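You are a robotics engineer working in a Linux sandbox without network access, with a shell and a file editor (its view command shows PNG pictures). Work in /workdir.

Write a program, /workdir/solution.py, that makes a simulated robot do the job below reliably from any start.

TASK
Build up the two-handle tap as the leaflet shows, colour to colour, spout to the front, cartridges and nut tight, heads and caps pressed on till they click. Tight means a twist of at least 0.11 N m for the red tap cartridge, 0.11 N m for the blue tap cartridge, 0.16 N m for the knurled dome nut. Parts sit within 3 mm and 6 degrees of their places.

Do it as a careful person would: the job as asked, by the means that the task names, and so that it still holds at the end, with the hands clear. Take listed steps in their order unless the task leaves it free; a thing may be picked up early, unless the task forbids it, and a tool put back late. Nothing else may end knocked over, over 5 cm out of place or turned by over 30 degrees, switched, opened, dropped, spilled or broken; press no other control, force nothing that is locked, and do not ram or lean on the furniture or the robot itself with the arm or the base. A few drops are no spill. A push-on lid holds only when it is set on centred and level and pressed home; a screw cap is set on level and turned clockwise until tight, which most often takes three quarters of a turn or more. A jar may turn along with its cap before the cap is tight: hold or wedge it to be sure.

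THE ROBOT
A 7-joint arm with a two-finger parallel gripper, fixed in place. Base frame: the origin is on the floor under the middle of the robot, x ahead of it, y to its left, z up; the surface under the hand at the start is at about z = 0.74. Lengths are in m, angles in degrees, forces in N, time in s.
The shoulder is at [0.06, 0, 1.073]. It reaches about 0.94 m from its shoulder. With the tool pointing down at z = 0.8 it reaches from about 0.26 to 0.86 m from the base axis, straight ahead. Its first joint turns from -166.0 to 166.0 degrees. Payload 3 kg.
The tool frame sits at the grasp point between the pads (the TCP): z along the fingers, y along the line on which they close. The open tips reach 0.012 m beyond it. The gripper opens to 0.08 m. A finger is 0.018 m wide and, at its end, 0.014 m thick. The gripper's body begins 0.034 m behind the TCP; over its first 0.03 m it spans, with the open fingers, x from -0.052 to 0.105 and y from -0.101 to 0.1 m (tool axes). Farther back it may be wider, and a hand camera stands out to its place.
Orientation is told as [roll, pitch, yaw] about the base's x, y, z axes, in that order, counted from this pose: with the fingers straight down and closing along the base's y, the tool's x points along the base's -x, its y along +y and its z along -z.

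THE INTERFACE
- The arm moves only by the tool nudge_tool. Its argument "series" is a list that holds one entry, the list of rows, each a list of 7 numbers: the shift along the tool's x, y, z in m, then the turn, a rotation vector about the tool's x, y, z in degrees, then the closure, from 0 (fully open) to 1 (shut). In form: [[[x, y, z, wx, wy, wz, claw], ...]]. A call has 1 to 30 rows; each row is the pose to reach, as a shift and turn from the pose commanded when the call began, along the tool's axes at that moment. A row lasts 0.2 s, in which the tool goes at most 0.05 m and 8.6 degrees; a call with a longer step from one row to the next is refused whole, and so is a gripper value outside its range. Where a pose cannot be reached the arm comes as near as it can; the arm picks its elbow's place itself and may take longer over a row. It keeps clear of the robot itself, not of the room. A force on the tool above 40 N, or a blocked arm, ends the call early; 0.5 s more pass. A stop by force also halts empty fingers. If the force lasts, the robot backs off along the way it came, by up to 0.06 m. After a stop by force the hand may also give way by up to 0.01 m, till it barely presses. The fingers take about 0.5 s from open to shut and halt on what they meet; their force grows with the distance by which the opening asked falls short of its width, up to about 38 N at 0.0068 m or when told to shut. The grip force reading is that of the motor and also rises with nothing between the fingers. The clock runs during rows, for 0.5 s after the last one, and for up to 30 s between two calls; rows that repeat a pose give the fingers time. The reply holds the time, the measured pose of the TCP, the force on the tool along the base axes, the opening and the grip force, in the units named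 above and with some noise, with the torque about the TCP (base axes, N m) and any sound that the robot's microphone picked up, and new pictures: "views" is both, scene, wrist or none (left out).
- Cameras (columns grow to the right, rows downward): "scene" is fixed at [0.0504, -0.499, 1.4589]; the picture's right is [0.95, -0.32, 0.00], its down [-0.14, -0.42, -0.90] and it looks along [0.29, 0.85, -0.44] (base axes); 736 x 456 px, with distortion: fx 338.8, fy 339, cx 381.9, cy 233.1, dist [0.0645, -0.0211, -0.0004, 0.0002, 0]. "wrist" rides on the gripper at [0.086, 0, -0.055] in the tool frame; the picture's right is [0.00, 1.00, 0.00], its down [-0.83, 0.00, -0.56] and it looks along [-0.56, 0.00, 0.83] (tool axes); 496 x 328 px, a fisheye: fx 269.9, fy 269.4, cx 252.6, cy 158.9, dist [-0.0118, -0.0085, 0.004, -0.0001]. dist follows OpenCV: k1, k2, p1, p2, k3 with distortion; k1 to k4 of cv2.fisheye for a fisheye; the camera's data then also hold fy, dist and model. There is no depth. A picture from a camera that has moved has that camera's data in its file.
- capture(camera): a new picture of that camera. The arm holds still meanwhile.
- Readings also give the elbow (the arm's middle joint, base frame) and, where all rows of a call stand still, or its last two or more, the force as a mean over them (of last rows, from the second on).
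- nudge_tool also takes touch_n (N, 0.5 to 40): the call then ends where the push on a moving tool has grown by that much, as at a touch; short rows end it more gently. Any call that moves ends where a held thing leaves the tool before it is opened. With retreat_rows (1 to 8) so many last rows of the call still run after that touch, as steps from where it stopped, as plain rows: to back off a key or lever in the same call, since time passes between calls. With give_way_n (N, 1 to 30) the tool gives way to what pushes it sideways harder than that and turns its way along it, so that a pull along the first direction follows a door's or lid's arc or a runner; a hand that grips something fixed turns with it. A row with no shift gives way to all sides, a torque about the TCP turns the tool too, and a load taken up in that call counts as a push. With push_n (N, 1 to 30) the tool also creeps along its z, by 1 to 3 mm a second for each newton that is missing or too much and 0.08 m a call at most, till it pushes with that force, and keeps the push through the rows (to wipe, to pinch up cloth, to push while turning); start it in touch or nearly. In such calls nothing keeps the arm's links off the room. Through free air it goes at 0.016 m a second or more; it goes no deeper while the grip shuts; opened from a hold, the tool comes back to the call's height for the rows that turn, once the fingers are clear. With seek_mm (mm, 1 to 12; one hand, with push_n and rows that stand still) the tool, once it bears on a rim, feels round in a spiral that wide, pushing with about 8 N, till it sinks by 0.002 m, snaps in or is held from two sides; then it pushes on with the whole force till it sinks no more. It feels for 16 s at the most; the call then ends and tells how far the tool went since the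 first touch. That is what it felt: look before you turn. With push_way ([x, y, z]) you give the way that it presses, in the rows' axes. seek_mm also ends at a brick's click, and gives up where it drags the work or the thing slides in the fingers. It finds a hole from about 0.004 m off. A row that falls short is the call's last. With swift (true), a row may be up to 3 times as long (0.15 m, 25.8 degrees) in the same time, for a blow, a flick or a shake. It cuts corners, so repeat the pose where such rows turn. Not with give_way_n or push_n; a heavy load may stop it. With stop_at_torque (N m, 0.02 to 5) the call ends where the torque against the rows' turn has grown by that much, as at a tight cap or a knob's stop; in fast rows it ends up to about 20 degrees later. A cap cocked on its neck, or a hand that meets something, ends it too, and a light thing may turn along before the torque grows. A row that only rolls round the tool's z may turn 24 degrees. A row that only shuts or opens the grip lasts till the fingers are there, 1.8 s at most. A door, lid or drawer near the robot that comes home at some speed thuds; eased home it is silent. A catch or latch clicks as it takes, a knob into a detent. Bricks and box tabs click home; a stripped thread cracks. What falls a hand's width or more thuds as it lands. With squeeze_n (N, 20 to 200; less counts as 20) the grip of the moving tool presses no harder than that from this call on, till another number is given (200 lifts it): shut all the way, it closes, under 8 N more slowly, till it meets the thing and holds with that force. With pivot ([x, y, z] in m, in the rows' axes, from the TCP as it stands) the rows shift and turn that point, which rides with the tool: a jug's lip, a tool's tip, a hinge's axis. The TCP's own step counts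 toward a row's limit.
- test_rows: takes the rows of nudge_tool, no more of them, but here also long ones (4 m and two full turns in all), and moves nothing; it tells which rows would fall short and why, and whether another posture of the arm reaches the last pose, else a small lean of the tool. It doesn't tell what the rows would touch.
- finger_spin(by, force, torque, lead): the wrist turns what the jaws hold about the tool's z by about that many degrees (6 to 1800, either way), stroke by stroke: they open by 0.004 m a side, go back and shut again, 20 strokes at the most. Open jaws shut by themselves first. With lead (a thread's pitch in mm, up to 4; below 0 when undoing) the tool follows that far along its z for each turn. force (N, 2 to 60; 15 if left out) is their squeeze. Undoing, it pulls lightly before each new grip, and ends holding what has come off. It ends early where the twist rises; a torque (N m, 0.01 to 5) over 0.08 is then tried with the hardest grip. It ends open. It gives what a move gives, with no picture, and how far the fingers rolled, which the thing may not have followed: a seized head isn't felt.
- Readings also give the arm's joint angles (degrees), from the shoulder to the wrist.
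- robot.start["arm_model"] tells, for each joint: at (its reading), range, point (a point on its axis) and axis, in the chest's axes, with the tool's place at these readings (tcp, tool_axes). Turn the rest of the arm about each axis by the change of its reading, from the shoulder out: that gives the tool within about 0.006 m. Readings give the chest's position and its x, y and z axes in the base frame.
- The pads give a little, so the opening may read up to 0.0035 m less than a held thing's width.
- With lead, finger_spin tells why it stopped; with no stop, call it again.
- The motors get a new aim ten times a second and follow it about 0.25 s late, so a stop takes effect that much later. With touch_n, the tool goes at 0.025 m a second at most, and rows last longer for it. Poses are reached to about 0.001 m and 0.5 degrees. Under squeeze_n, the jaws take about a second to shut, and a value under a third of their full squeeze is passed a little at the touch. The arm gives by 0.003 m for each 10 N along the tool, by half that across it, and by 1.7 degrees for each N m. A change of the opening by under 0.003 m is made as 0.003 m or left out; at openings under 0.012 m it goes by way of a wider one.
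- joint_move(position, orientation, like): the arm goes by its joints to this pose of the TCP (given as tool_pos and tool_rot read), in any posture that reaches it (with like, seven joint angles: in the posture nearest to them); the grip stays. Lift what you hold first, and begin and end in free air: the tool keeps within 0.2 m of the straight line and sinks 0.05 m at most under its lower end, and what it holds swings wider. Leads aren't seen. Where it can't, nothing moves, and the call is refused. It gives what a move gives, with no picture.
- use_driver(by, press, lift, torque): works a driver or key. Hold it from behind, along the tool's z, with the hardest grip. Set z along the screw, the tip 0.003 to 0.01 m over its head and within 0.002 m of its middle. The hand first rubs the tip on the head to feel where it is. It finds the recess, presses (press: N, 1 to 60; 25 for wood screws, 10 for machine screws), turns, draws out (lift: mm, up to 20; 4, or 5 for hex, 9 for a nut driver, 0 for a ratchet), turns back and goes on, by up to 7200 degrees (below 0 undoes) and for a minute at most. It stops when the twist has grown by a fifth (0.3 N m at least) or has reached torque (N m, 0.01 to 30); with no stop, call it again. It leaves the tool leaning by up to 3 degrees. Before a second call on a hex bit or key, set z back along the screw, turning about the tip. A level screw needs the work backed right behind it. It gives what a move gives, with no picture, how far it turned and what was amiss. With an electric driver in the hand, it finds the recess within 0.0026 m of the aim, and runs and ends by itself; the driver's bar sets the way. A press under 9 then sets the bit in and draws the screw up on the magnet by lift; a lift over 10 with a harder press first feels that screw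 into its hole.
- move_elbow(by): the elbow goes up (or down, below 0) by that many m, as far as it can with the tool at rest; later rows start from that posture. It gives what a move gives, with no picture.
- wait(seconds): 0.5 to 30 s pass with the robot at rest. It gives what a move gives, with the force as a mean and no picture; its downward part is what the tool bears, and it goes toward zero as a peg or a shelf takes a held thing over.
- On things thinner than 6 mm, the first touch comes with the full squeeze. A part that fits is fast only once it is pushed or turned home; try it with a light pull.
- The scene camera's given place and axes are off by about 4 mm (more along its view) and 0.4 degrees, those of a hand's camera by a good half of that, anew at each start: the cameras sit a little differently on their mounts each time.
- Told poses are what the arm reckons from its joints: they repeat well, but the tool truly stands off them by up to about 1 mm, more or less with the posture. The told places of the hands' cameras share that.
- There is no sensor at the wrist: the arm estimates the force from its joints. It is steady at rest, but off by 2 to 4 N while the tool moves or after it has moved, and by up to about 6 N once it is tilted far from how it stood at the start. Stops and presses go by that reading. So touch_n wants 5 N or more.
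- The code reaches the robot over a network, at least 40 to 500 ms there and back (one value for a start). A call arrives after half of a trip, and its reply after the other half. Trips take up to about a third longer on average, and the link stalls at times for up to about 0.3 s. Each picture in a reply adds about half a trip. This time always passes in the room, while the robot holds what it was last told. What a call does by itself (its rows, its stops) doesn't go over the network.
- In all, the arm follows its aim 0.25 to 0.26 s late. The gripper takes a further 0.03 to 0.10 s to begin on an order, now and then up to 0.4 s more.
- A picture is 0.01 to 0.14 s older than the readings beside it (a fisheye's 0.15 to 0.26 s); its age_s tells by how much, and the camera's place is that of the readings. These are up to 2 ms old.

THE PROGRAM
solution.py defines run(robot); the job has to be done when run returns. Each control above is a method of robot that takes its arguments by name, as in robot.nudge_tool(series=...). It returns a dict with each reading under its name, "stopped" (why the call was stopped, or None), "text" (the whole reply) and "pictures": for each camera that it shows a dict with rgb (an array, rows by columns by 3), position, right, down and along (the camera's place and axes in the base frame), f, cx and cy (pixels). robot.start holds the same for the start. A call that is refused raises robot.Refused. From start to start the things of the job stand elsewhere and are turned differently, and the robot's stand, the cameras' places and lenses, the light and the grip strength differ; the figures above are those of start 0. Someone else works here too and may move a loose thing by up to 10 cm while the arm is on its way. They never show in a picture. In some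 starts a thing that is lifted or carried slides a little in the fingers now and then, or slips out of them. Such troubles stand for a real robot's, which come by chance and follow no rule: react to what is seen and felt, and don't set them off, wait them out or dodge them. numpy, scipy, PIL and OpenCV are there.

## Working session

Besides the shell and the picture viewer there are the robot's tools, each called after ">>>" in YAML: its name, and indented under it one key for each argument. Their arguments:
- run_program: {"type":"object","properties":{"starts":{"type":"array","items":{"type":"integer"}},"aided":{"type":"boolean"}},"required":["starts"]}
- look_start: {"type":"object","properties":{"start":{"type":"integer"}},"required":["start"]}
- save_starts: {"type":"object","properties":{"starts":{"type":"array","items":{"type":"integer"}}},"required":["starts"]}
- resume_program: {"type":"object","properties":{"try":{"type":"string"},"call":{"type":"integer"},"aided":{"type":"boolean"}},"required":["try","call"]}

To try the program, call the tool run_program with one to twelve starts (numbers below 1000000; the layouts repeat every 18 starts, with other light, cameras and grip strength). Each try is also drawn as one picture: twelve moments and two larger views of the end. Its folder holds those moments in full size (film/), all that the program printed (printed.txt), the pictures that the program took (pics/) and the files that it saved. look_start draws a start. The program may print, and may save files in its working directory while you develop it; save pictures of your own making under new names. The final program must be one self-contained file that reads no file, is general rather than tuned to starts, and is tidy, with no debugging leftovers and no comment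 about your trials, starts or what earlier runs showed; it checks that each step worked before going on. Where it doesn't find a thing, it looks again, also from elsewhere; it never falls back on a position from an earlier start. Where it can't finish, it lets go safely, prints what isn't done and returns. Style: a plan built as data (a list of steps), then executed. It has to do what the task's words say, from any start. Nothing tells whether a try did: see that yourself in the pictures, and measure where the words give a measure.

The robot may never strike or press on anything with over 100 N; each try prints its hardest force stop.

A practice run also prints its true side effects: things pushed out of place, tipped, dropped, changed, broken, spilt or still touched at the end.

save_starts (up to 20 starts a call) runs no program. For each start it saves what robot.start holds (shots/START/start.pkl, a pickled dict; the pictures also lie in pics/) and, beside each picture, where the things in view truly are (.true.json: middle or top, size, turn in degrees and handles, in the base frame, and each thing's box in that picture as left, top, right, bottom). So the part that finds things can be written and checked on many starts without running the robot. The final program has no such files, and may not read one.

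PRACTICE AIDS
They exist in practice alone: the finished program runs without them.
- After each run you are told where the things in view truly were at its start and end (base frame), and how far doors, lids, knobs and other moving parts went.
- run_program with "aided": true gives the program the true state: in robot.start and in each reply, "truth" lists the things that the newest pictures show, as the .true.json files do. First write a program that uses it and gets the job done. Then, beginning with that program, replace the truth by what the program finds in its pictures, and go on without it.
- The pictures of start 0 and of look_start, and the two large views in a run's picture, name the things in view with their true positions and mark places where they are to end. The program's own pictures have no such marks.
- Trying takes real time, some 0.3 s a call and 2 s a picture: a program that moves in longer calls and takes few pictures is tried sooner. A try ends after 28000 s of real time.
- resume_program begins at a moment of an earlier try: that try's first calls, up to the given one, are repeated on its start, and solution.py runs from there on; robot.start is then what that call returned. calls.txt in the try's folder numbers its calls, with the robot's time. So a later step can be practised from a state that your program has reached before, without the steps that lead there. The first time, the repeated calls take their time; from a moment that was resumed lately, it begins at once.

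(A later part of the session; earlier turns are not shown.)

```bash
cd /workdir; cp old/solution_050.py solution.py; for s in 100 101 102 103 104 105 106 107 108 109; do echo "== $s"; grep -n -E "Setback|DROP|SLID" runs/051_start$s/printed.txt | grep -v "can't be gripped" | head -40 | cut -c1-130; done; cat dev/tr.sh
```

```text
== 100
2:Setback: the red cartridge can't be brought to a good place.
3:DROP shroud call 1329 [-90.   0.  67.]
4:  SLID valve shroud call 1330 [ 1.22 -0.07 13.76] 0 w 0.0458
5:Setback: dropped.
6:  SLID valve shroud call 1332 [-0.85  0.39 -9.95] 0 w 0.0352
8:DROP shroud call 1462 [89. -1. 68.]
9:  SLID valve shroud call 1463 [ 0.72 -0.67  9.32] 8 w 0.0461
10:Setback: dropped.
11:  SLID valve shroud call 1465 [ -3.54   0.08 -14.19] 4 w 0.0365
12:  SLID valve shroud call 1466 [-1.41 -1.47 -1.58] 9 w 0.0192
14:  SLID valve shroud call 1549 [0.32 0.24 8.27] -1 w 0.0381
15:  SLID valve shroud call 1553 [2.51 0.79 9.07] -1 w 0.0378
16:Setback: the shroud does not go onto its place.
17:  SLID valve shroud call 1555 [  2.38   0.89 -15.93] -1 w 0.0378
19:  SLID knurled dome nut call 1878 [-1.87  0.03 -3.38] 0 w 0.0355
== 101
4:Setback: the glide ring slipped out or met something on its way.
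5:  SLID glide ring call 348 [ -4.71  13.46 -13.62] 0 w 0.0
6:  SLID swivel spout call 535 [-0.35 -2.15 -0.09] 1 w 0.0348
7:DROP glide ring call 582 [  1.   1. 105.]
8:  SLID glide ring call 583 [ 1.38  2.31 14.43] 2 w 0.041
9:Setback: dropped.
10:  SLID glide ring call 585 [  1.27   0.87 -10.67] 2 w 0.0114
12:DROP red head call 752 [-91.   0. 106.]
13:  SLID red tap head call 753 [-70.03  -5.64  95.57] 124 w 0.0495
14:Setback: dropped.
15:  SLID red tap head call 755 [-69.97  -5.57  70.57] 124 w 0.0
== 102
1:Setback: the fingers met something over the base ring.
2:  SLID red tap cartridge call 323 [ 0.39 -0.04  0.98] 3 w 0.013
3:  SLID valve shroud call 432 [ 5.2  -0.67 13.3 ] 44 w 0.036
4:Setback: the shroud slipped out or met something on its way.
5:  SLID valve shroud call 433 [  4.77  -0.1  -11.19] 44 w 0.036
6:  SLID valve shroud call 438 [48.04 13.94 11.29] 2 w 0.0208
7:Setback: the shroud slipped out or met something on its way.
8:  SLID valve shroud call 439 [ 54.47  11.42 -12.33] 0 w 0.0045
9:  SLID valve shroud call 440 [54.77 10.56 67.56] 0 w 0.0
10:  SLID valve shroud call 443 [66.97 10.22 11.62] 0 w 0.0
11:  SLID valve shroud call 444 [ 67.12  11.95 -60.57] 0 w 0.0
12:DROP shroud call 525 [90.  0. 75.]
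13:  SLID valve shroud call 526 [-1.55  0.52 23.12] 0 w 0.0452
14:Setback: dropped.
15:  SLID valve shroud call 528 [-1.65  0.1  -1.48] 0 w 0.007
18:  SLID swivel spout call 764 [-0.66 -1.15 -1.59] 3 w 0.035
19:  SLID swivel spout call 767 [-0.89 -1.19  0.4 ] 2 w 0.0348
21:Setback: the glide ring slipped out or met something on its way.
22:  SLID glide ring call 810 [-38.42  16.67  36.03] 0 w 0.0018
23:  SLID knurled dome nut call 1070 [-2.22 -0.54 -0.08] 2 w 0.0345
24:  SLID red tap head call 1157 [ 0.4  -0.19 -0.07] 3 w 0.0432
== 103
1:DROP base ring call 84 [-90.   1.  70.]
2:  SLID base ring call 85 [ 1.12  0.13 25.85] 0 w 0.0539
3:Setback: dropped.
4:  SLID base ring call 87 [0.75 0.22 0.75] 0 w 0.0
6:Setback: the fingers missed the base ring.
8:Setback: the fingers missed the base ring.
10:Setback: the fingers missed the base ring.
12:Setback: the fingers missed the base ring.
14:Setback: the fingers missed the base ring.
16:Setback: the fingers missed the base ring.
== 104
1:DROP base ring call 103 [88.  0. 65.]
2:  SLID base ring call 104 [-3.92 -1.69 21.4 ] 0 w 0.0548
3:Setback: dropped.
4:  SLID base ring call 106 [-1.92 -1.65 -3.52] 0 w 0.0
6:Setback: the base ring slipped out or met something on its way.
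7:  SLID base ring call 187 [  0.8    1.15 -10.41] -11 w 0.0176
8:  SLID base ring call 188 [ 1.65  1.28 39.19] -11 w 0.0
9:  SLID base ring call 191 [  77.24 -143.47  -28.95] -11 w 0.0
10:  SLID base ring call 192 [ 102.19 -189.03  -31.37] -11 w 0.0
11:  SLID base ring call 193 [ 100.57 -189.36  -72.91] -11 w 0.0
== 105
1:Setback: the base ring slipped out or met something on its way.
2:  SLID base ring call 81 [ 11.66  10.05 -14.19] 0 w 0.0011
6:Setback: the blue cartridge slipped out or met something on its way.
7:  SLID blue tap cartridge call 259 [45.66 21.43  2.92] 102 w 0.0
8:Setback: the blue cartridge slipped out or met something on its way.
9:  SLID blue tap cartridge call 374 [-15.15  -8.36 -17.23] -2 w 0.0208
10:Setback: the blue cartridge slipped out or met something on its way.
11:  SLID blue tap cartridge call 495 [-31.07  -0.13   1.63] 26 w 0.0
13:DROP red cartridge call 769 [-90.   1.  66.]
14:  SLID red tap cartridge call 770 [11.77 -0.83  7.97] 0 w 0.027
15:Setback: dropped.
16:  SLID red tap cartridge call 772 [-8.72 -0.14 -6.67] 0 w 0.013
17:  SLID red tap cartridge call 773 [-6.77  0.28 -6.18] 2 w 0.013
19:Setback: the red cartridge slipped out.
20:  SLID red tap cartridge call 858 [ 0.83  0.31 -2.76] 0 w 0.0073
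22:  SLID valve shroud call 1065 [ 73.32 164.39  60.01] 0 w 0.0127
23:Setback: the shroud slipped out or met something on its way.
24:  SLID valve shroud call 1066 [ 73.38 164.24  35.18] 0 w 0.0
25:  SLID valve shroud call 1191 [ 1.94  0.23 -2.61] -4 w 0.0392
26:  SLID valve shroud call 1193 [  6.47  -0.73 -33.77] -82 w 0.0389
27:DROP shroud call 1231 [90.  0. 70.]
28:  SLID valve shroud call 1232 [ 0.58  0.37 17.52] 0 w 0.0459
29:Setback: dropped.
30:  SLID valve shroud call 1234 [ 1.   -0.31 -4.58] 0 w 0.013
31:  SLID valve shroud call 1235 [-0.03 -0.32 27.42] 0 w 0.0
33:  SLID swivel spout call 1405 [-17.31   9.11  13.39] 7 w 0.0346
34:Setback: the hand met something on its way down.
35:  SLID swivel spout call 1408 [-12.85   9.   -13.07] 7 w 0.0346
36:  SLID swivel spout call 1413 [-13.03  10.2  -19.5 ] 0 w 0.0346
37:  SLID swivel spout call 1494 [ 1.02  2.   -1.55] 0 w 0.0351
38:Setback: the dome nut does not get tight.
40:DROP red cap call 1981 [-90.  -1. 122.]
41:  SLID red index cap call 1982 [-0.69  0.16 11.87] 0 w 0.0267
42:Setback: dropped.
43:  SLID red index cap call 1984 [ -0.87   0.16 -13.13] 0 w 0.0
== 106
2:Setback: the blue cartridge slipped out or met something on its way.
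3:  SLID blue tap cartridge call 140 [-6.22 -0.07  1.5 ] 0 w 0.0069
4:  SLID blue tap head call 434 [ 3.05 -0.25 12.07] 0 w 0.0432
5:  SLID swivel spout call 486 [ 0.73  1.74 -2.25] 0 w 0.0353
6:  SLID glide ring call 514 [-1.12 -0.11 -1.95] 3 w 0.0343
8:  SLID knurled dome nut call 552 [ 1.93 -0.53 -4.63] -1 w 0.0353
9:  SLID red tap head call 641 [ 6.31 -0.32  9.81] 6 w 0.0422
10:Setback: the red head slid off its place.
11:  SLID red tap head call 642 [  8.4   -0.45 -15.1 ] 6 w 0.0422
12:  SLID red tap head call 648 [  9.63   0.21 -15.05] 2 w 0.0419
14:DROP blue head call 767 [ 90.  -1. 110.]
15:  SLID blue tap head call 768 [ 0.39 -0.21 12.15] 6 w 0.0485
16:Setback: dropped.
17:  SLID blue tap head call 770 [  0.43  -0.62 -12.85] 5 w 0.0422
18:  SLID blue tap head call 849 [ 2.82 -0.88 19.05] 0 w 0.0393
19:Setback: the blue head slipped out or met something on its way.
20:  SLID blue tap head call 850 [ 2.36 -3.96 -4.15] 0 w 0.0
21:DROP red cap call 959 [-89.   1. 125.]
22:  SLID red index cap call 960 [ 1.26 -0.64 14.1 ] 0 w 0.0271
23:Setback: dropped.
24:  SLID red index cap call 962 [  1.19  -0.48 -10.9 ] 0 w 0.0
== 107
2:DROP base ring call 98 [-91.   2.  66.]
3:  SLID base ring call 99 [ 0.37  0.03 22.21] 0 w 0.0549
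4:Setback: dropped.
5:  SLID base ring call 101 [ 0.5   0.07 -2.79] 0 w 0.0
7:  SLID base ring call 183 [1.36 0.94 2.3 ] 0 w 0.0487
9:  SLID red tap cartridge call 425 [0.17 0.23 1.46] 0 w 0.0185
10:  SLID glide ring call 541 [-0.35  0.6  -0.19] 4 w 0.0342
11:Setback: the blue head is not on the tap.
23:Setback: no blue head is in sight.
25:Setback: no blue head is in sight.
30:Setback: no blue head is in sight.
33:Setback: no blue head is in sight.
34:Setback: the search takes too long.
== 108
2:  SLID blue tap cartridge call 143 [ 0.87  2.22 -2.02] 1 w 0.0187
3:  SLID valve shroud call 301 [ 0.3   2.03 -1.17] 3 w 0.0403
4:  SLID valve shroud call 302 [-0.5   1.42 -4.38] 0 w 0.0403
5:  SLID swivel spout call 458 [-8.06  2.9  -1.76] 11 w 0.0346
6:  SLID swivel spout call 459 [-6.2   4.98 -7.72] 4 w 0.0346
== 109
1:DROP base ring call 81 [-91.  -0.  68.]
2:  SLID base ring call 82 [ 1.25 -1.11 23.19] 0 w 0.0552
3:Setback: dropped.
4:  SLID base ring call 84 [ 1.06 -0.99 -1.81] 0 w 0.0
6:Setback: the base ring slipped out or met something on its way.
7:  SLID base ring call 161 [-0.01 -0.28 -8.82] -1 w 0.0
9:  SLID base ring call 243 [-0.1   0.73  2.5 ] -1 w 0.0476
15:  SLID knurled dome nut call 768 [-1.04  0.02 -1.01] 5 w 0.0348
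16:  SLID knurled dome nut call 769 [ 0.03 -0.3  -0.71] 0 w 0.0346
19:DROP red cap call 941 [-89.  -1. 124.]
20:  SLID red index cap call 942 [-1.39 -1.73 13.53] 0 w 0.0266
21:Setback: dropped.
22:  SLID red index cap call 944 [ -1.34  -1.6  -11.47] 0 w 0.0
#!/bin/bash
# usage: tr.sh run from-pattern lines
cd /workdir; sed -n "/$2/,\$p" runs/$1/trace.txt | grep -v "test_rows.*every row\|capture\| wait " | sed 's/nudge_tool series=//; s/ j\[.*\]//; s/; the commanded pose.*//; s/the force on the tool changed by as much as was asked/touch/' | cut -c1-220 | head -${3:-40}
```

```bash
cd /workdir; for s in 100 101 102 103 104 105 106 107 108 109; do grep -o '\[[0-9]*s\]' runs/051_start$s/trace.txt | tail -1; done | tr '\n' ' '; echo; ls -l --time-style=full-iso runs/05[01]_start*/printed.txt | awk '{print $7,$9}' | tr '\n' ' '; echo; grep -n "blue head" runs/051_start107/trace.txt | head -20; dev/tr.sh 051_start107 ">> click_on blue head" 75
```

```text
[3651s] [2309s] [2304s] [713s] [1387s] [3752s] [2226s] [3311s] [1955s] [1856s] 
01:19:37.840028274 runs/050_start100/printed.txt 01:17:37.997148658 runs/050_start101/printed.txt 01:14:30.425300134 runs/050_start102/printed.txt 01:11:21.681720104 runs/050_start103/printed.txt 01:19:37.843628426 runs/050_start104/printed.txt 01:22:05.753159951 runs/050_start105/printed.txt 01:11:28.478095825 runs/050_start106/printed.txt 01:15:39.443330529 runs/050_start107/printed.txt 01:17:47.222356794 runs/050_start108/printed.txt 01:14:02.502166491 runs/050_start109/printed.txt 03:13:08.973606942 runs/051_start100/printed.txt 02:50:46.257384361 runs/051_start101/printed.txt 02:50:36.477383949 runs/051_start102/printed.txt 02:23:46.193316030 runs/051_start103/printed.txt 02:35:00.417344468 runs/051_start104/printed.txt 03:14:25.389444218 runs/051_start105/printed.txt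 02:49:41.689381638 runs/051_start106/printed.txt 03:07:28.465426633 runs/051_start107/printed.txt 02:44:28.877368444 runs/051_start108/printed.txt 02:43:34.661366157 runs/051_start109/printed.txt 
784:# >> stage blue head blue head@90   [1187s]
786:# >> take blue head grip(c0.2 w44 lean0 roll0) [1192s]
792:  refine blue head n1 fit 0.44 d[0.28 0.14 0.  ] turn 0.0
796:  refine blue head n2 fit 0.49 d[ 0.04 -0.51  0.  ] turn 0.0
1116:# >> click_on blue head@90 [1736s]
1117:# >> insert blue head@90 [1736s]
1119:# >> take blue head grip(c0.2 w44 lean0 roll0) [1736s]
1124:  refine blue head n1 fit 0.42 d[ 1.4  -0.23  0.  ] turn 0.0
1128:  refine blue head n2 fit 0.48 d[-0.25 -0.27  0.  ] turn 0.0
1144:# >> press_top blue head@90  [1786s]
1152:# Setback: the blue head is not on the tap.
1206:# >> click_on blue head@90 [1836s]
1223:  refine blue head n4 fit 0.21 d[ 0.27 -2.23  2.49] turn 3.7
1224:  refine blue head n4 fit 0.21 d[ 1.29 -2.2   1.74] turn 2.6
1225:  refine blue head n4 fit 0.19 d[-0.03 -1.99  2.32] turn 3.6
1226:  refine blue head n4 fit 0.20 d[-1.27 -1.89  0.5 ] turn 5.5
1227:  refine blue head n4 fit 0.18 d[-0.91 -1.7   0.92] turn 4.3
1228:  refine blue head n4 fit 0.18 d[ 1.14 -1.43  0.76] turn 5.3
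1229:  refine blue head n4 fit 0.17 d[-0.21 -1.55  1.56] turn 0.4
1230:  refine blue head n4 fit 0.19 d[ 0.33 -0.97  0.81] turn 4.6
# >> click_on blue head@90 [1736s]
# >> insert blue head@90 [1736s]
# >> take blue head grip(c0.2 w44 lean0 roll0) [1736s]
845 1rows claw0.33 t1427.8 p[0.2606, 0.6738, 0.8862] r[-0.1, -0.4, 103.6] F[0.7, -0.9, 0.7] Tz-0.18 w0.0543
847 10rows claw0.33 t1430.6 p[0.5081, 0.5155, 0.8487] r[0.0, -0.1, 67.6] F[-0.9, -0.2, 2.1] Tz-0.1 w0.0543 
848 1rows claw0.33 views=wrist t1431.4 p[0.5076, 0.5155, 0.8484] r[0.0, -0.1, 67.7] F[-0.9, 0.6, 1.2] Tz-0.08 w0.0543 pic 107
  refine blue head n1 fit 0.42 d[ 1.4  -0.23  0.  ] turn 0.0
850 2rows claw0.33 t1432.6 p[0.4905, 0.4747, 0.8243] r[0.0, -0.3, 67.7] F[-0.7, 0.4, 0.7] Tz-0.06 w0.0543 
851 1rows claw0.33 views=wrist t1433.4 p[0.4902, 0.4747, 0.8234] r[0.0, -0.1, 67.7] F[-1.1, -0.3, 1.7] Tz-0.05 w0.0543 pic 108
  refine blue head n2 fit 0.48 d[-0.25 -0.27  0.  ] turn 0.0
852 5rows claw0.33 touch_n=8 t1436.8 p[0.4913, 0.4747, 0.7649] r[0.0, -0.1, 67.7] F[-0.4, -0.7, 0.8] Tz-0.02 w0.0543 
853 3rows claw0.33 touch_n=8 t1438.1 p[0.4914, 0.4741, 0.7582] r[0.0, -0.1, 67.7] F[-1.2, 0.1, 1.4] Tz-0.03 w0.0543 
854 1rows claw1.00 squeeze_n=22 t1439.3 p[0.4913, 0.4743, 0.7582] r[0.0, -0.2, 67.7] F[-1.1, 0.8, 1.5] Tz-0.05 w0.0437
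856 30rows claw1.00 touch_n=20.0 t1450.0 p[0.452, 0.6279, 0.8537] r[0.1, 0.0, 82.9] F[-0.7, -0.8, -0.3] Tz-0.08 w0.0437 
# HELD blue tap head [0.03 0.   0.71] 0
857 7rows claw1.00 touch_n=20.0 t1452.9 p[0.4407, 0.6742, 0.8734] r[0.1, 0.0, 87.5] F[-0.9, -1.2, 0.4] Tz-0.17 w0.0437 
858 1rows claw1.00 touch_n=8 t1454.0 p[0.4403, 0.6747, 0.8621] r[0.1, 0.0, 88.0] F[0.1, 1.0, 1.2] Tz-0.04 w0.0437 
859 6rows claw1.00 touch_n=6 t1455.6 p[0.4402, 0.6747, 0.8546] r[0.2, -0.1, 88.0] F[-1.7, -0.6, 2.0] Tz0.02 w0.0437 stopped in row 5: touch
860 8rows claw1.00 push_n=26 push_way=[0.001745328365898309, -0.0034906460986589448, 0.9999923845803573] seek_mm=4 squeeze_n=60 t1459.2 p[0.4404, 0.6747, 0.8438] r[-0.2, -0.4, 88.0] F[-2.4, -3.4, 3.1] Tz-0.03 w0.0437 | h
861 1rows claw1.00 touch_n=6 t1460.0 p[0.4403, 0.6747, 0.8438] r[-0.2, -0.4, 87.6] F[-0.8, -0.8, 2.4] Tz0.01 w0.0437 
862 1rows claw1.00 t1460.8 p[0.4403, 0.6747, 0.8438] r[-0.2, -0.4, 87.6] F[-0.6, -0.6, 1.5] Tz0.0 w0.0437 
# >> let_go [1782s]
863 1rows claw0.35 t1461.8 p[0.4378, 0.675, 0.8433] r[0.0, -0.1, 87.7] F[-5.5, -3.0, -0.5] Tz-0.12 w0.0504
864 1rows claw0.35 touch_n=16 t1463.4 p[0.4405, 0.6747, 0.8686] r[-0.2, -0.2, 87.7] F[-1.4, -0.4, -0.6] Tz-0.29 w0.0515 heard: pop
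# >> press_top blue head@90  [1786s]
866 1rows claw0.35 touch_n=20.0 t1464.5 p[0.4407, 0.675, 0.8793] r[-0.2, -0.3, 87.7] F[-0.6, 0.4, -0.5] Tz-0.33 w0.0515 
867 1rows claw1.00 t1465.7 p[0.4407, 0.6751, 0.8795] r[-0.2, -0.3, 87.7] F[-0.7, 0.5, -0.7] Tz-0.33 w0.0
869 1rows claw1.00 t1466.6 p[0.4405, 0.6751, 0.8848] r[0.2, 0.1, 90.6] F[-1.1, -1.3, 0.7] Tz-0.25 w0.0 
870 27rows claw1.00 touch_n=27 t1472.6 p[0.4402, 0.6753, 0.8536] r[0.0, 0.0, 90.5] F[-3.4, -5.8, 14.8] Tz0.05 w0.0 
871 4rows claw1.00 t1474.0 p[0.4404, 0.6752, 0.8843] r[0.1, 0.1, 90.5] F[0.2, 0.3, -0.1] Tz-0.05 w0.0 
# Setback: the blue head is not on the tap.
# >> free_hand [1795s]
# >> let_go [1795s]
872 1rows claw0.90 t1475.2 p[0.4403, 0.6753, 0.8842] r[0.1, 0.1, 90.5] F[0.3, 0.1, 0.2] Tz-0.04 w0.0081
873 1rows claw0.90 touch_n=16 t1476.9 p[0.4409, 0.6748, 0.9096] r[0.1, 0.1, 90.5] F[-0.9, 0.0, -1.4] Tz-0.1 w0.0081 
# >> survey [1797s]
874 1rows claw0.00 t1478.1 p[0.4409, 0.6748, 0.9093] r[0.1, 0.1, 90.5] F[-0.9, -0.1, -1.4] Tz-0.09 w0.0801
# >> unwind [1798s]
877 11rows claw0.00 t1481.1 p[0.5071, 0.6154, 0.9914] r[0.2, 4.8, 5.9] F[-0.6, 0.1, 0.3] Tz0.0 w0.0801 
878 1rows claw0.00 views=wrist t1481.9 p[0.5073, 0.6152, 0.9915] r[0.2, 4.8, 6.1] F[-0.4, 0.0, 0.3] Tz0.0 w0.0801 pic 109
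881 8rows claw0.00 t1484.4 p[0.5555, 0.5423, 0.9913] r[0.0, 5.0, 61.4] F[-0.2, 0.1, 0.9] Tz-0.07 w0.0801 
882 1rows claw0.00 views=wrist t1485.2 p[0.5558, 0.5425, 0.9915] r[0.0, 5.0, 61.1] F[0.0, 0.1, 0.9] Tz-0.08 w0.0801 pic 110
885 5rows claw0.00 t1487.1 p[0.5311, 0.531, 0.976] r[-0.1, 12.9, 31.0] F[0.6, 0.1, 0.6] Tz-0.07 w0.0801 
886 1rows claw0.00 views=wrist t1487.9 p[0.5313, 0.5309, 0.9757] r[-0.1, 12.9, 31.1] F[0.0, 0.0, 1.1] Tz-0.06 w0.0801 pic 111
889 7rows claw0.00 t1490.9 p[0.3515, 0.5076, 0.98] r[-0.1, 24.9, 76.0] F[0.1, 1.1, -0.1] Tz0.0 w0.0801 
890 1rows claw0.00 views=wrist t1491.7 p[0.3515, 0.5076, 0.98] r[-0.1, 24.9, 76.0] F[0.1, 1.1, -0.2] Tz-0.01 w0.0801 pic 112
893 6rows claw0.00 t1493.8 p[0.1322, 0.5069, 0.9802] r[-0.3, 24.9, 75.9] F[1.2, 0.9, -0.2] Tz-0.1 w0.0801 
894 1rows claw0.00 views=wrist t1494.6 p[0.1324, 0.5071, 0.9804] r[-0.1, 24.9, 76.0] F[0.7, 0.6, -0.3] Tz-0.1 w0.0801 pic 113
897 9rows claw0.00 t1497.3 p[0.0562, 0.5416, 1.0061] r[0.3, 14.8, 136.3] F[1.0, -0.5, 0.2] Tz-0.06 w0.0801 
898 1rows claw0.00 views=wrist t1498.1 p[0.0561, 0.5416, 1.0061] r[0.3, 14.8, 136.1] F[0.7, -0.6, 0.4] Tz-0.08 w0.0801 pic 114
901 4rows claw0.00 t1500.0 p[0.0479, 0.6866, 1.0302] r[0.3, 12.2, 111.0] F[0.0, -0.7, 0.3] Tz-0.02 w0.0801 
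902 1rows claw0.00 views=wrist t1500.8 p[0.0481, 0.6865, 1.0306] r[0.3, 12.1, 111.1] F[-0.7, -0.2, 0.0] Tz-0.01 w0.0801 pic 115
905 7rows claw0.00 t1503.0 p[0.0312, 0.7105, 1.037] r[0.3, 16.9, 65.8] F[-0.1, 0.0, 0.6] Tz0.01 w0.0801 
906 1rows claw0.00 views=wrist t1503.8 p[0.0311, 0.7104, 1.0363] r[0.3, 17.0, 66.0] F[0.8, 1.2, -0.3] Tz-0.02 w0.0801 pic 116
909 7rows claw0.00 t1506.2 p[-0.0234, 0.5862, 1.018] r[-0.1, 9.9, 20.8] F[0.2, 1.2, 1.1] Tz-0.03 w0.0801 
910 1rows claw0.00 views=wrist t1507.1 p[-0.0233, 0.5862, 1.0184] r[-0.1, 10.0, 21.0] F[-0.1, 0.8, 0.6] Tz-0.03 w0.0801 pic 117
913 8rows claw0.00 t1510.3 p[0.2199, 0.453, 1.0001] r[-0.1, 0.0, 76.1] F[-1.2, 0.3, -0.5] Tz0.02 w0.0801 
914 1rows claw0.00 views=wrist t1511.1 p[0.2199, 0.453, 1.0001] r[-0.1, 0.0, 76.1] F[-1.2, 0.1, -0.5] Tz0.01 w0.0801 pic 118
917 5rows claw0.00 t1513.7 p[0.3302, 0.596, 0.9345] r[-0.1, 0.0, 76.0] F[-0.6, 0.4, 0.7] Tz-0.06 w0.0801 
918 1rows claw0.00 views=wrist t1514.5 p[0.3303, 0.5959, 0.9344] r[-0.1, 0.0, 76.0] F[-0.5, 0.3, 0.5] Tz-0.06 w0.0801 pic 119
# >> unwind [1836s]
# >> unwind [1836s]
# >> click_on blue head@90 [1836s]
921 10rows claw0.00 t1522.5 p[0.4472, 0.6754, 0.9267] r[0.1, 5.3, 0.5] F[-1.1, -0.4, 0.3] Tz-0.13 w0.0801 
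922 1rows claw0.00 views=wrist t1523.3 p[0.4473, 0.6751, 0.9271] r[0.1, 5.2, 0.7] F[-1.1, -0.6, 0.4] Tz-0.14 w0.0801 pic 120
925 8rows claw0.00 t1525.8 p[0.4408, 0.6752, 0.927] r[-0.2, 0.2, 55.9] F[-0.2, 0.6, 0.6] Tz-0.14 w0.0801 
926 1rows claw0.00 views=wrist t1526.8 p[0.4403, 0.6755, 0.9275] r[-0.2, 0.2, 55.7] F[0.2, 0.5, -0.1] Tz-0.14 w0.0801 pic 121
929 8rows claw0.00 t1530.0 p[0.4374, 0.6817, 0.9266] r[0.1, 4.9, 110.4] F[0.2, -0.3, 0.3] Tz0.09 w0.0801 
930 1rows claw0.00 views=wrist t1530.8 p[0.4374, 0.6817, 0.9267] r[0.1, 4.9, 110.4] F[0.3, -0.5, 0.2] Tz0.09 w0.0801 pic 122
933 8rows claw0.00 t1533.4 p[0.4399, 0.6754, 0.9271] r[0.0, 0.1, 165.8] F[-0.4, 0.2, -0.1] Tz0.02 w0.0801 
934 1rows claw0.00 views=wrist t1534.2 p[0.44, 0.6753, 0.9268] r[0.0, 0.1, 165.7] F[-0.4, 0.2, -0.2] Tz0.02 w0.0801 pic 123
  refine blue head n4 fit 0.21 d[ 0.27 -2.23  2.49] turn 3.7
  refine blue head n4 fit 0.21 d[ 1.29 -2.2   1.74] turn 2.6
  refine blue head n4 fit 0.19 d[-0.03 -1.99  2.32] turn 3.6
  refine blue head n4 fit 0.20 d[-1.27 -1.89  0.5 ] turn 5.5
```

```bash
cd /workdir; grep -E "^# (>>|  inspect|Setback)" runs/051_start100/trace.txt | sed -n '/screw_on red/,/lay shroud/p' | cut -c1-130 | head -70; echo; grep -B14 -A3 "Setback: the blue cartridge slipped" runs/051_start105/trace.txt | grep -v "test_rows" | sed 's/nudge_tool series=//; s/ j\[.*\]//' | cut -c1-230
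```

```text
# >> screw_on red cartridge@-90 [382s]
# >> insert red cartridge@-90 [382s]
# >> inspect red cartridge [382s]
#   inspect red cartridge n4 0.53 tilt 102 at [-169.    6.   11.] true 102 off 1
# >> stage red cartridge red cartridge@-90  [400s]
# >> take red cartridge grip(c2.2 w21 lean10 roll-10) [425s]
# >> put_down  [436s]
# >> let_go [462s]
# >> inspect red cartridge [463s]
#   inspect red cartridge n4 0.55 tilt 102 at [ 120. -201.   11.] true 102 off 1
# >> stage red cartridge red cartridge@-90  [518s]
# >> take red cartridge grip(c0.8 w21 lean2 roll0) [563s]
# >> put_down  [573s]
# >> let_go [576s]
# >> inspect red cartridge [578s]
#   inspect red cartridge n4 0.56 tilt 102 at [ 120. -200.   11.] true 102 off 1
# >> stage red cartridge red cartridge@-90  [629s]
# >> take red cartridge grip(c0.8 w21 lean2 roll0) [670s]
# >> put_down  [679s]
# >> let_go [683s]
# >> inspect red cartridge [685s]
#   inspect red cartridge n4 0.55 tilt 102 at [ 120. -200.   11.] true 102 off 1
# >> stage red cartridge red cartridge@-90  [737s]
# >> take red cartridge grip(c0.8 w21 lean2 roll0) [776s]
# >> put_down  [785s]
# >> let_go [789s]
# >> inspect red cartridge [791s]
#   inspect red cartridge n4 0.55 tilt 102 at [ 120. -201.   11.] true 102 off 1
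# >> stage red cartridge red cartridge@-90  [843s]
# >> take red cartridge grip(c0.8 w21 lean2 roll0) [884s]
# >> put_down  [893s]
# >> let_go [897s]
# >> inspect red cartridge [899s]
#   inspect red cartridge n4 0.55 tilt 102 at [ 120. -200.   11.] true 102 off 1
# >> stage red cartridge red cartridge@-90  [960s]
# >> take red cartridge grip(c0.8 w21 lean2 roll0) [1006s]
# >> put_down  [1017s]
# >> let_go [1021s]
# >> inspect red cartridge [1024s]
#   inspect red cartridge n4 0.57 tilt 102 at [ 121. -201.   11.] true 102 off 1
# >> stage red cartridge red cartridge@-90  [1081s]
# >> take red cartridge grip(c0.8 w21 lean2 roll0) [1114s]
# >> put_down  [1125s]
# >> let_go [1129s]
# >> inspect red cartridge [1131s]
#   inspect red cartridge n4 0.56 tilt 102 at [ 120. -200.   11.] true 102 off 1
# >> stage red cartridge red cartridge@-90  [1194s]
# >> take red cartridge grip(c0.8 w21 lean2 roll0) [1232s]
# >> put_down  [1244s]
# >> let_go [1247s]
# >> inspect red cartridge [1250s]
#   inspect red cartridge n4 0.55 tilt 102 at [ 120. -200.   11.] true 102 off 1
# >> stage red cartridge red cartridge@-90  [1310s]
# >> take red cartridge grip(c0.8 w21 lean2 roll0) [1339s]
# >> put_down  [1348s]
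# >> let_go [1351s]
# >> inspect red cartridge [1353s]
#   inspect red cartridge n4 0.55 tilt 102 at [ 121. -200.   11.] true 102 off 1
# >> stage red cartridge red cartridge@-90  [1403s]
# >> take red cartridge grip(c0.8 w21 lean2 roll0) [1430s]
# >> put_down  [1439s]
# >> let_go [1442s]
# >> inspect red cartridge [1444s]
#   inspect red cartridge n4 0.56 tilt 102 at [ 121. -200.   11.] true 102 off 2
# >> stage red cartridge red cartridge@-90  [1496s]
# >> take red cartridge grip(c0.8 w21 lean2 roll0) [1523s]
# >> put_down  [1533s]
# >> let_go [1537s]
# >> inspect red cartridge [1539s]
#   inspect red cartridge n4 0.56 tilt 102 at [ 120. -200.   11.] true 102 off 1

249 11rows claw0.61 t342.6 p[0.5382, 0.5482, 0.8677] r[0.1, -0.3, 96.2] F[-1.5, -0.6, -0.5] Tz-0.15 w0.0308 
250 1rows claw0.61 views=wrist t344.2 p[0.5371, 0.5489, 0.8674] r[0.1, -0.3, 96.2] F[-0.5, 0.3, -0.9] Tz-0.24 w0.0308 pic 54
  refine blue cartridge n1 fit 0.67 d[0.04 0.44 0.  ] turn 0.0
252 2rows claw0.61 t345.6 p[0.5412, 0.5041, 0.8219] r[-0.1, 0.1, 96.4] F[-1.6, 0.2, -0.7] Tz-0.07 w0.0308 
253 1rows claw0.61 views=wrist t346.5 p[0.5416, 0.5038, 0.8218] r[-0.1, 0.2, 96.3] F[-1.2, 0.9, -1.3] Tz-0.08 w0.0308 pic 55
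  refine blue cartridge n2 fit 0.65 d[-0.13 -0.18  0.  ] turn 0.0
254 5rows claw0.61 touch_n=8 t349.3 p[0.5421, 0.5032, 0.7829] r[-0.1, 0.2, 96.3] F[-0.6, 0.4, 0.2] Tz-0.13 w0.0308 
255 3rows claw0.61 touch_n=8 t350.6 p[0.5419, 0.5038, 0.776] r[-0.1, 0.2, 96.3] F[-1.2, 0.6, -0.3] Tz-0.11 w0.0308 
256 1rows claw1.00 squeeze_n=22 t351.9 p[0.5417, 0.5041, 0.7761] r[0.1, -0.2, 96.3] F[-1.9, -0.7, -0.2] Tz-0.15 w0.0186
258 30rows claw1.00 touch_n=20.0 t363.2 p[0.5826, 0.322, 0.7849] r[0.2, -0.4, 60.1] F[-1.6, -0.1, -0.5] Tz-0.23 w0.0 stopped in row 30: the held thing left the tool; the commanded pose is now the measured one
# HELD blue tap cartridge [45.29 22.8  27.83] 103
# Setback: the blue cartridge slipped out or met something on its way.
# >> free_hand [425s]
259 1rows claw1.00 t364.1 p[0.5826, 0.3222, 0.785] r[0.2, -0.4, 60.1] F[-1.6, -0.2, -0.6] Tz-0.21 w0.0
#   SLID blue tap cartridge call 259 [45.66 21.43  2.92] 102 w 0.0
--
363 7rows claw0.61 t511.5 p[0.4815, 0.3618, 0.8242] r[-0.1, 47.0, 151.9] F[-1.0, -1.2, 0.4] Tz-0.09 w0.0321 
364 1rows claw0.61 views=wrist t512.4 p[0.4812, 0.3617, 0.8237] r[0.0, 46.9, 152.0] F[-0.9, -1.5, 0.1] Tz-0.07 w0.0321 pic 77
  refine blue cartridge n5 fit 0.62 d[-0.05 -0.07  0.  ] turn 0.6
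366 1rows claw0.61 t513.7 p[0.5071, 0.3472, 0.8201] r[0.1, 46.8, 152.1] F[-1.6, -1.7, 0.9] Tz-0.01 w0.0321 
367 1rows claw0.61 views=wrist t514.6 p[0.5071, 0.3472, 0.8203] r[0.0, 46.9, 152.0] F[-1.2, -0.9, 1.0] Tz-0.06 w0.0321 pic 78
  refine blue cartridge n6 fit 0.61 d[ 0.06 -0.02  0.  ] turn 0.1
368 5rows claw0.61 touch_n=8 t518.2 p[0.5077, 0.3472, 0.7622] r[0.0, 46.9, 152.4] F[-0.6, -0.2, 1.0] Tz-0.16 w0.0321 
369 3rows claw0.61 touch_n=8 t519.5 p[0.5079, 0.3477, 0.7565] r[0.0, 46.9, 153.0] F[-1.3, -0.7, 1.6] Tz-0.04 w0.0321 
370 1rows claw1.00 squeeze_n=22 t520.8 p[0.5078, 0.3477, 0.7565] r[0.0, 46.9, 153.0] F[-1.3, -0.7, 1.7] Tz-0.04 w0.0208
372 30rows claw1.00 touch_n=20.0 t531.5 p[0.6805, 0.2388, 0.7976] r[-30.1, -22.1, 107.1] F[-1.8, 0.1, -1.1] Tz-0.28 w0.0208 
# HELD blue tap cartridge [-0.54 -0.28  0.31] -2
373 18rows claw1.00 touch_n=20.0 t534.8 p[0.7157, 0.2177, 0.8147] r[-24.0, -37.3, 98.3] F[-1.7, 0.0, -1.3] Tz-0.31 w0.0208 out of reach, approached as far as the arm can: row 8 (row 8: joint 5, 6 at its end (1 is at the shoulder);
# Setback: the blue cartridge slipped out or met something on its way.
# >> free_hand [616s]
374 1rows claw1.00 t535.7 p[0.7156, 0.2177, 0.8145] r[-23.9, -37.3, 98.3] F[-1.7, -0.1, -1.2] Tz-0.29 w0.0208
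#   SLID blue tap cartridge call 374 [-15.15  -8.36 -17.23] -2 w 0.0208
--
485 16rows claw0.61 t684.8 p[0.5233, 0.3549, 0.823] r[-0.2, 46.8, 46.3] F[-0.8, -2.0, -0.5] Tz-0.05 w0.0319 
486 1rows claw0.61 views=wrist t685.9 p[0.5234, 0.3548, 0.823] r[0.0, 46.8, 46.6] F[-0.8, -2.2, -0.5] Tz-0.09 w0.0319 pic 100
  refine blue cartridge n5 fit 0.61 d[-0.06  0.08  0.  ] turn 0.3
488 1rows claw0.61 t687.1 p[0.5025, 0.3322, 0.8211] r[0.1, 46.9, 46.6] F[-0.3, -1.1, -0.6] Tz0.07 w0.0319 
489 1rows claw0.61 views=wrist t688.0 p[0.5027, 0.3324, 0.821] r[0.0, 47.0, 46.6] F[-0.1, -1.2, -0.8] Tz0.04 w0.0319 pic 101
  refine blue cartridge n6 fit 0.60 d[-0.06  0.    0.  ] turn 0.0
490 5rows claw0.61 touch_n=8 t691.7 p[0.5025, 0.3327, 0.7629] r[0.0, 47.0, 46.6] F[0.2, -1.7, -0.3] Tz-0.14 w0.0319 
491 3rows claw0.61 touch_n=8 t693.1 p[0.5023, 0.333, 0.7553] r[0.0, 47.0, 47.1] F[-0.5, -1.7, -0.6] Tz0.02 w0.0319 
492 1rows claw1.00 squeeze_n=22 t694.4 p[0.5024, 0.333, 0.7554] r[0.0, 47.0, 47.1] F[-0.7, -1.6, -0.5] Tz0.0 w0.0208
494 30rows claw1.00 touch_n=20.0 t699.9 p[0.5789, 0.3058, 0.7944] r[10.1, 19.9, 56.4] F[0.8, -0.7, -0.8] Tz-0.1 w0.0 stopped in row 12: the held thing left the tool; the commanded pose is now the measured one
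# HELD blue tap cartridge [-39.49  -4.3   24.75] 27
# Setback: the blue cartridge slipped out or met something on its way.
# >> free_hand [795s]
495 1rows claw1.00 t700.8 p[0.5789, 0.3058, 0.7945] r[10.0, 20.0, 56.4] F[0.8, -0.8, -1.1] Tz-0.12 w0.0
#   SLID blue tap cartridge call 495 [-31.07  -0.13   1.63] 26 w 0.0
```

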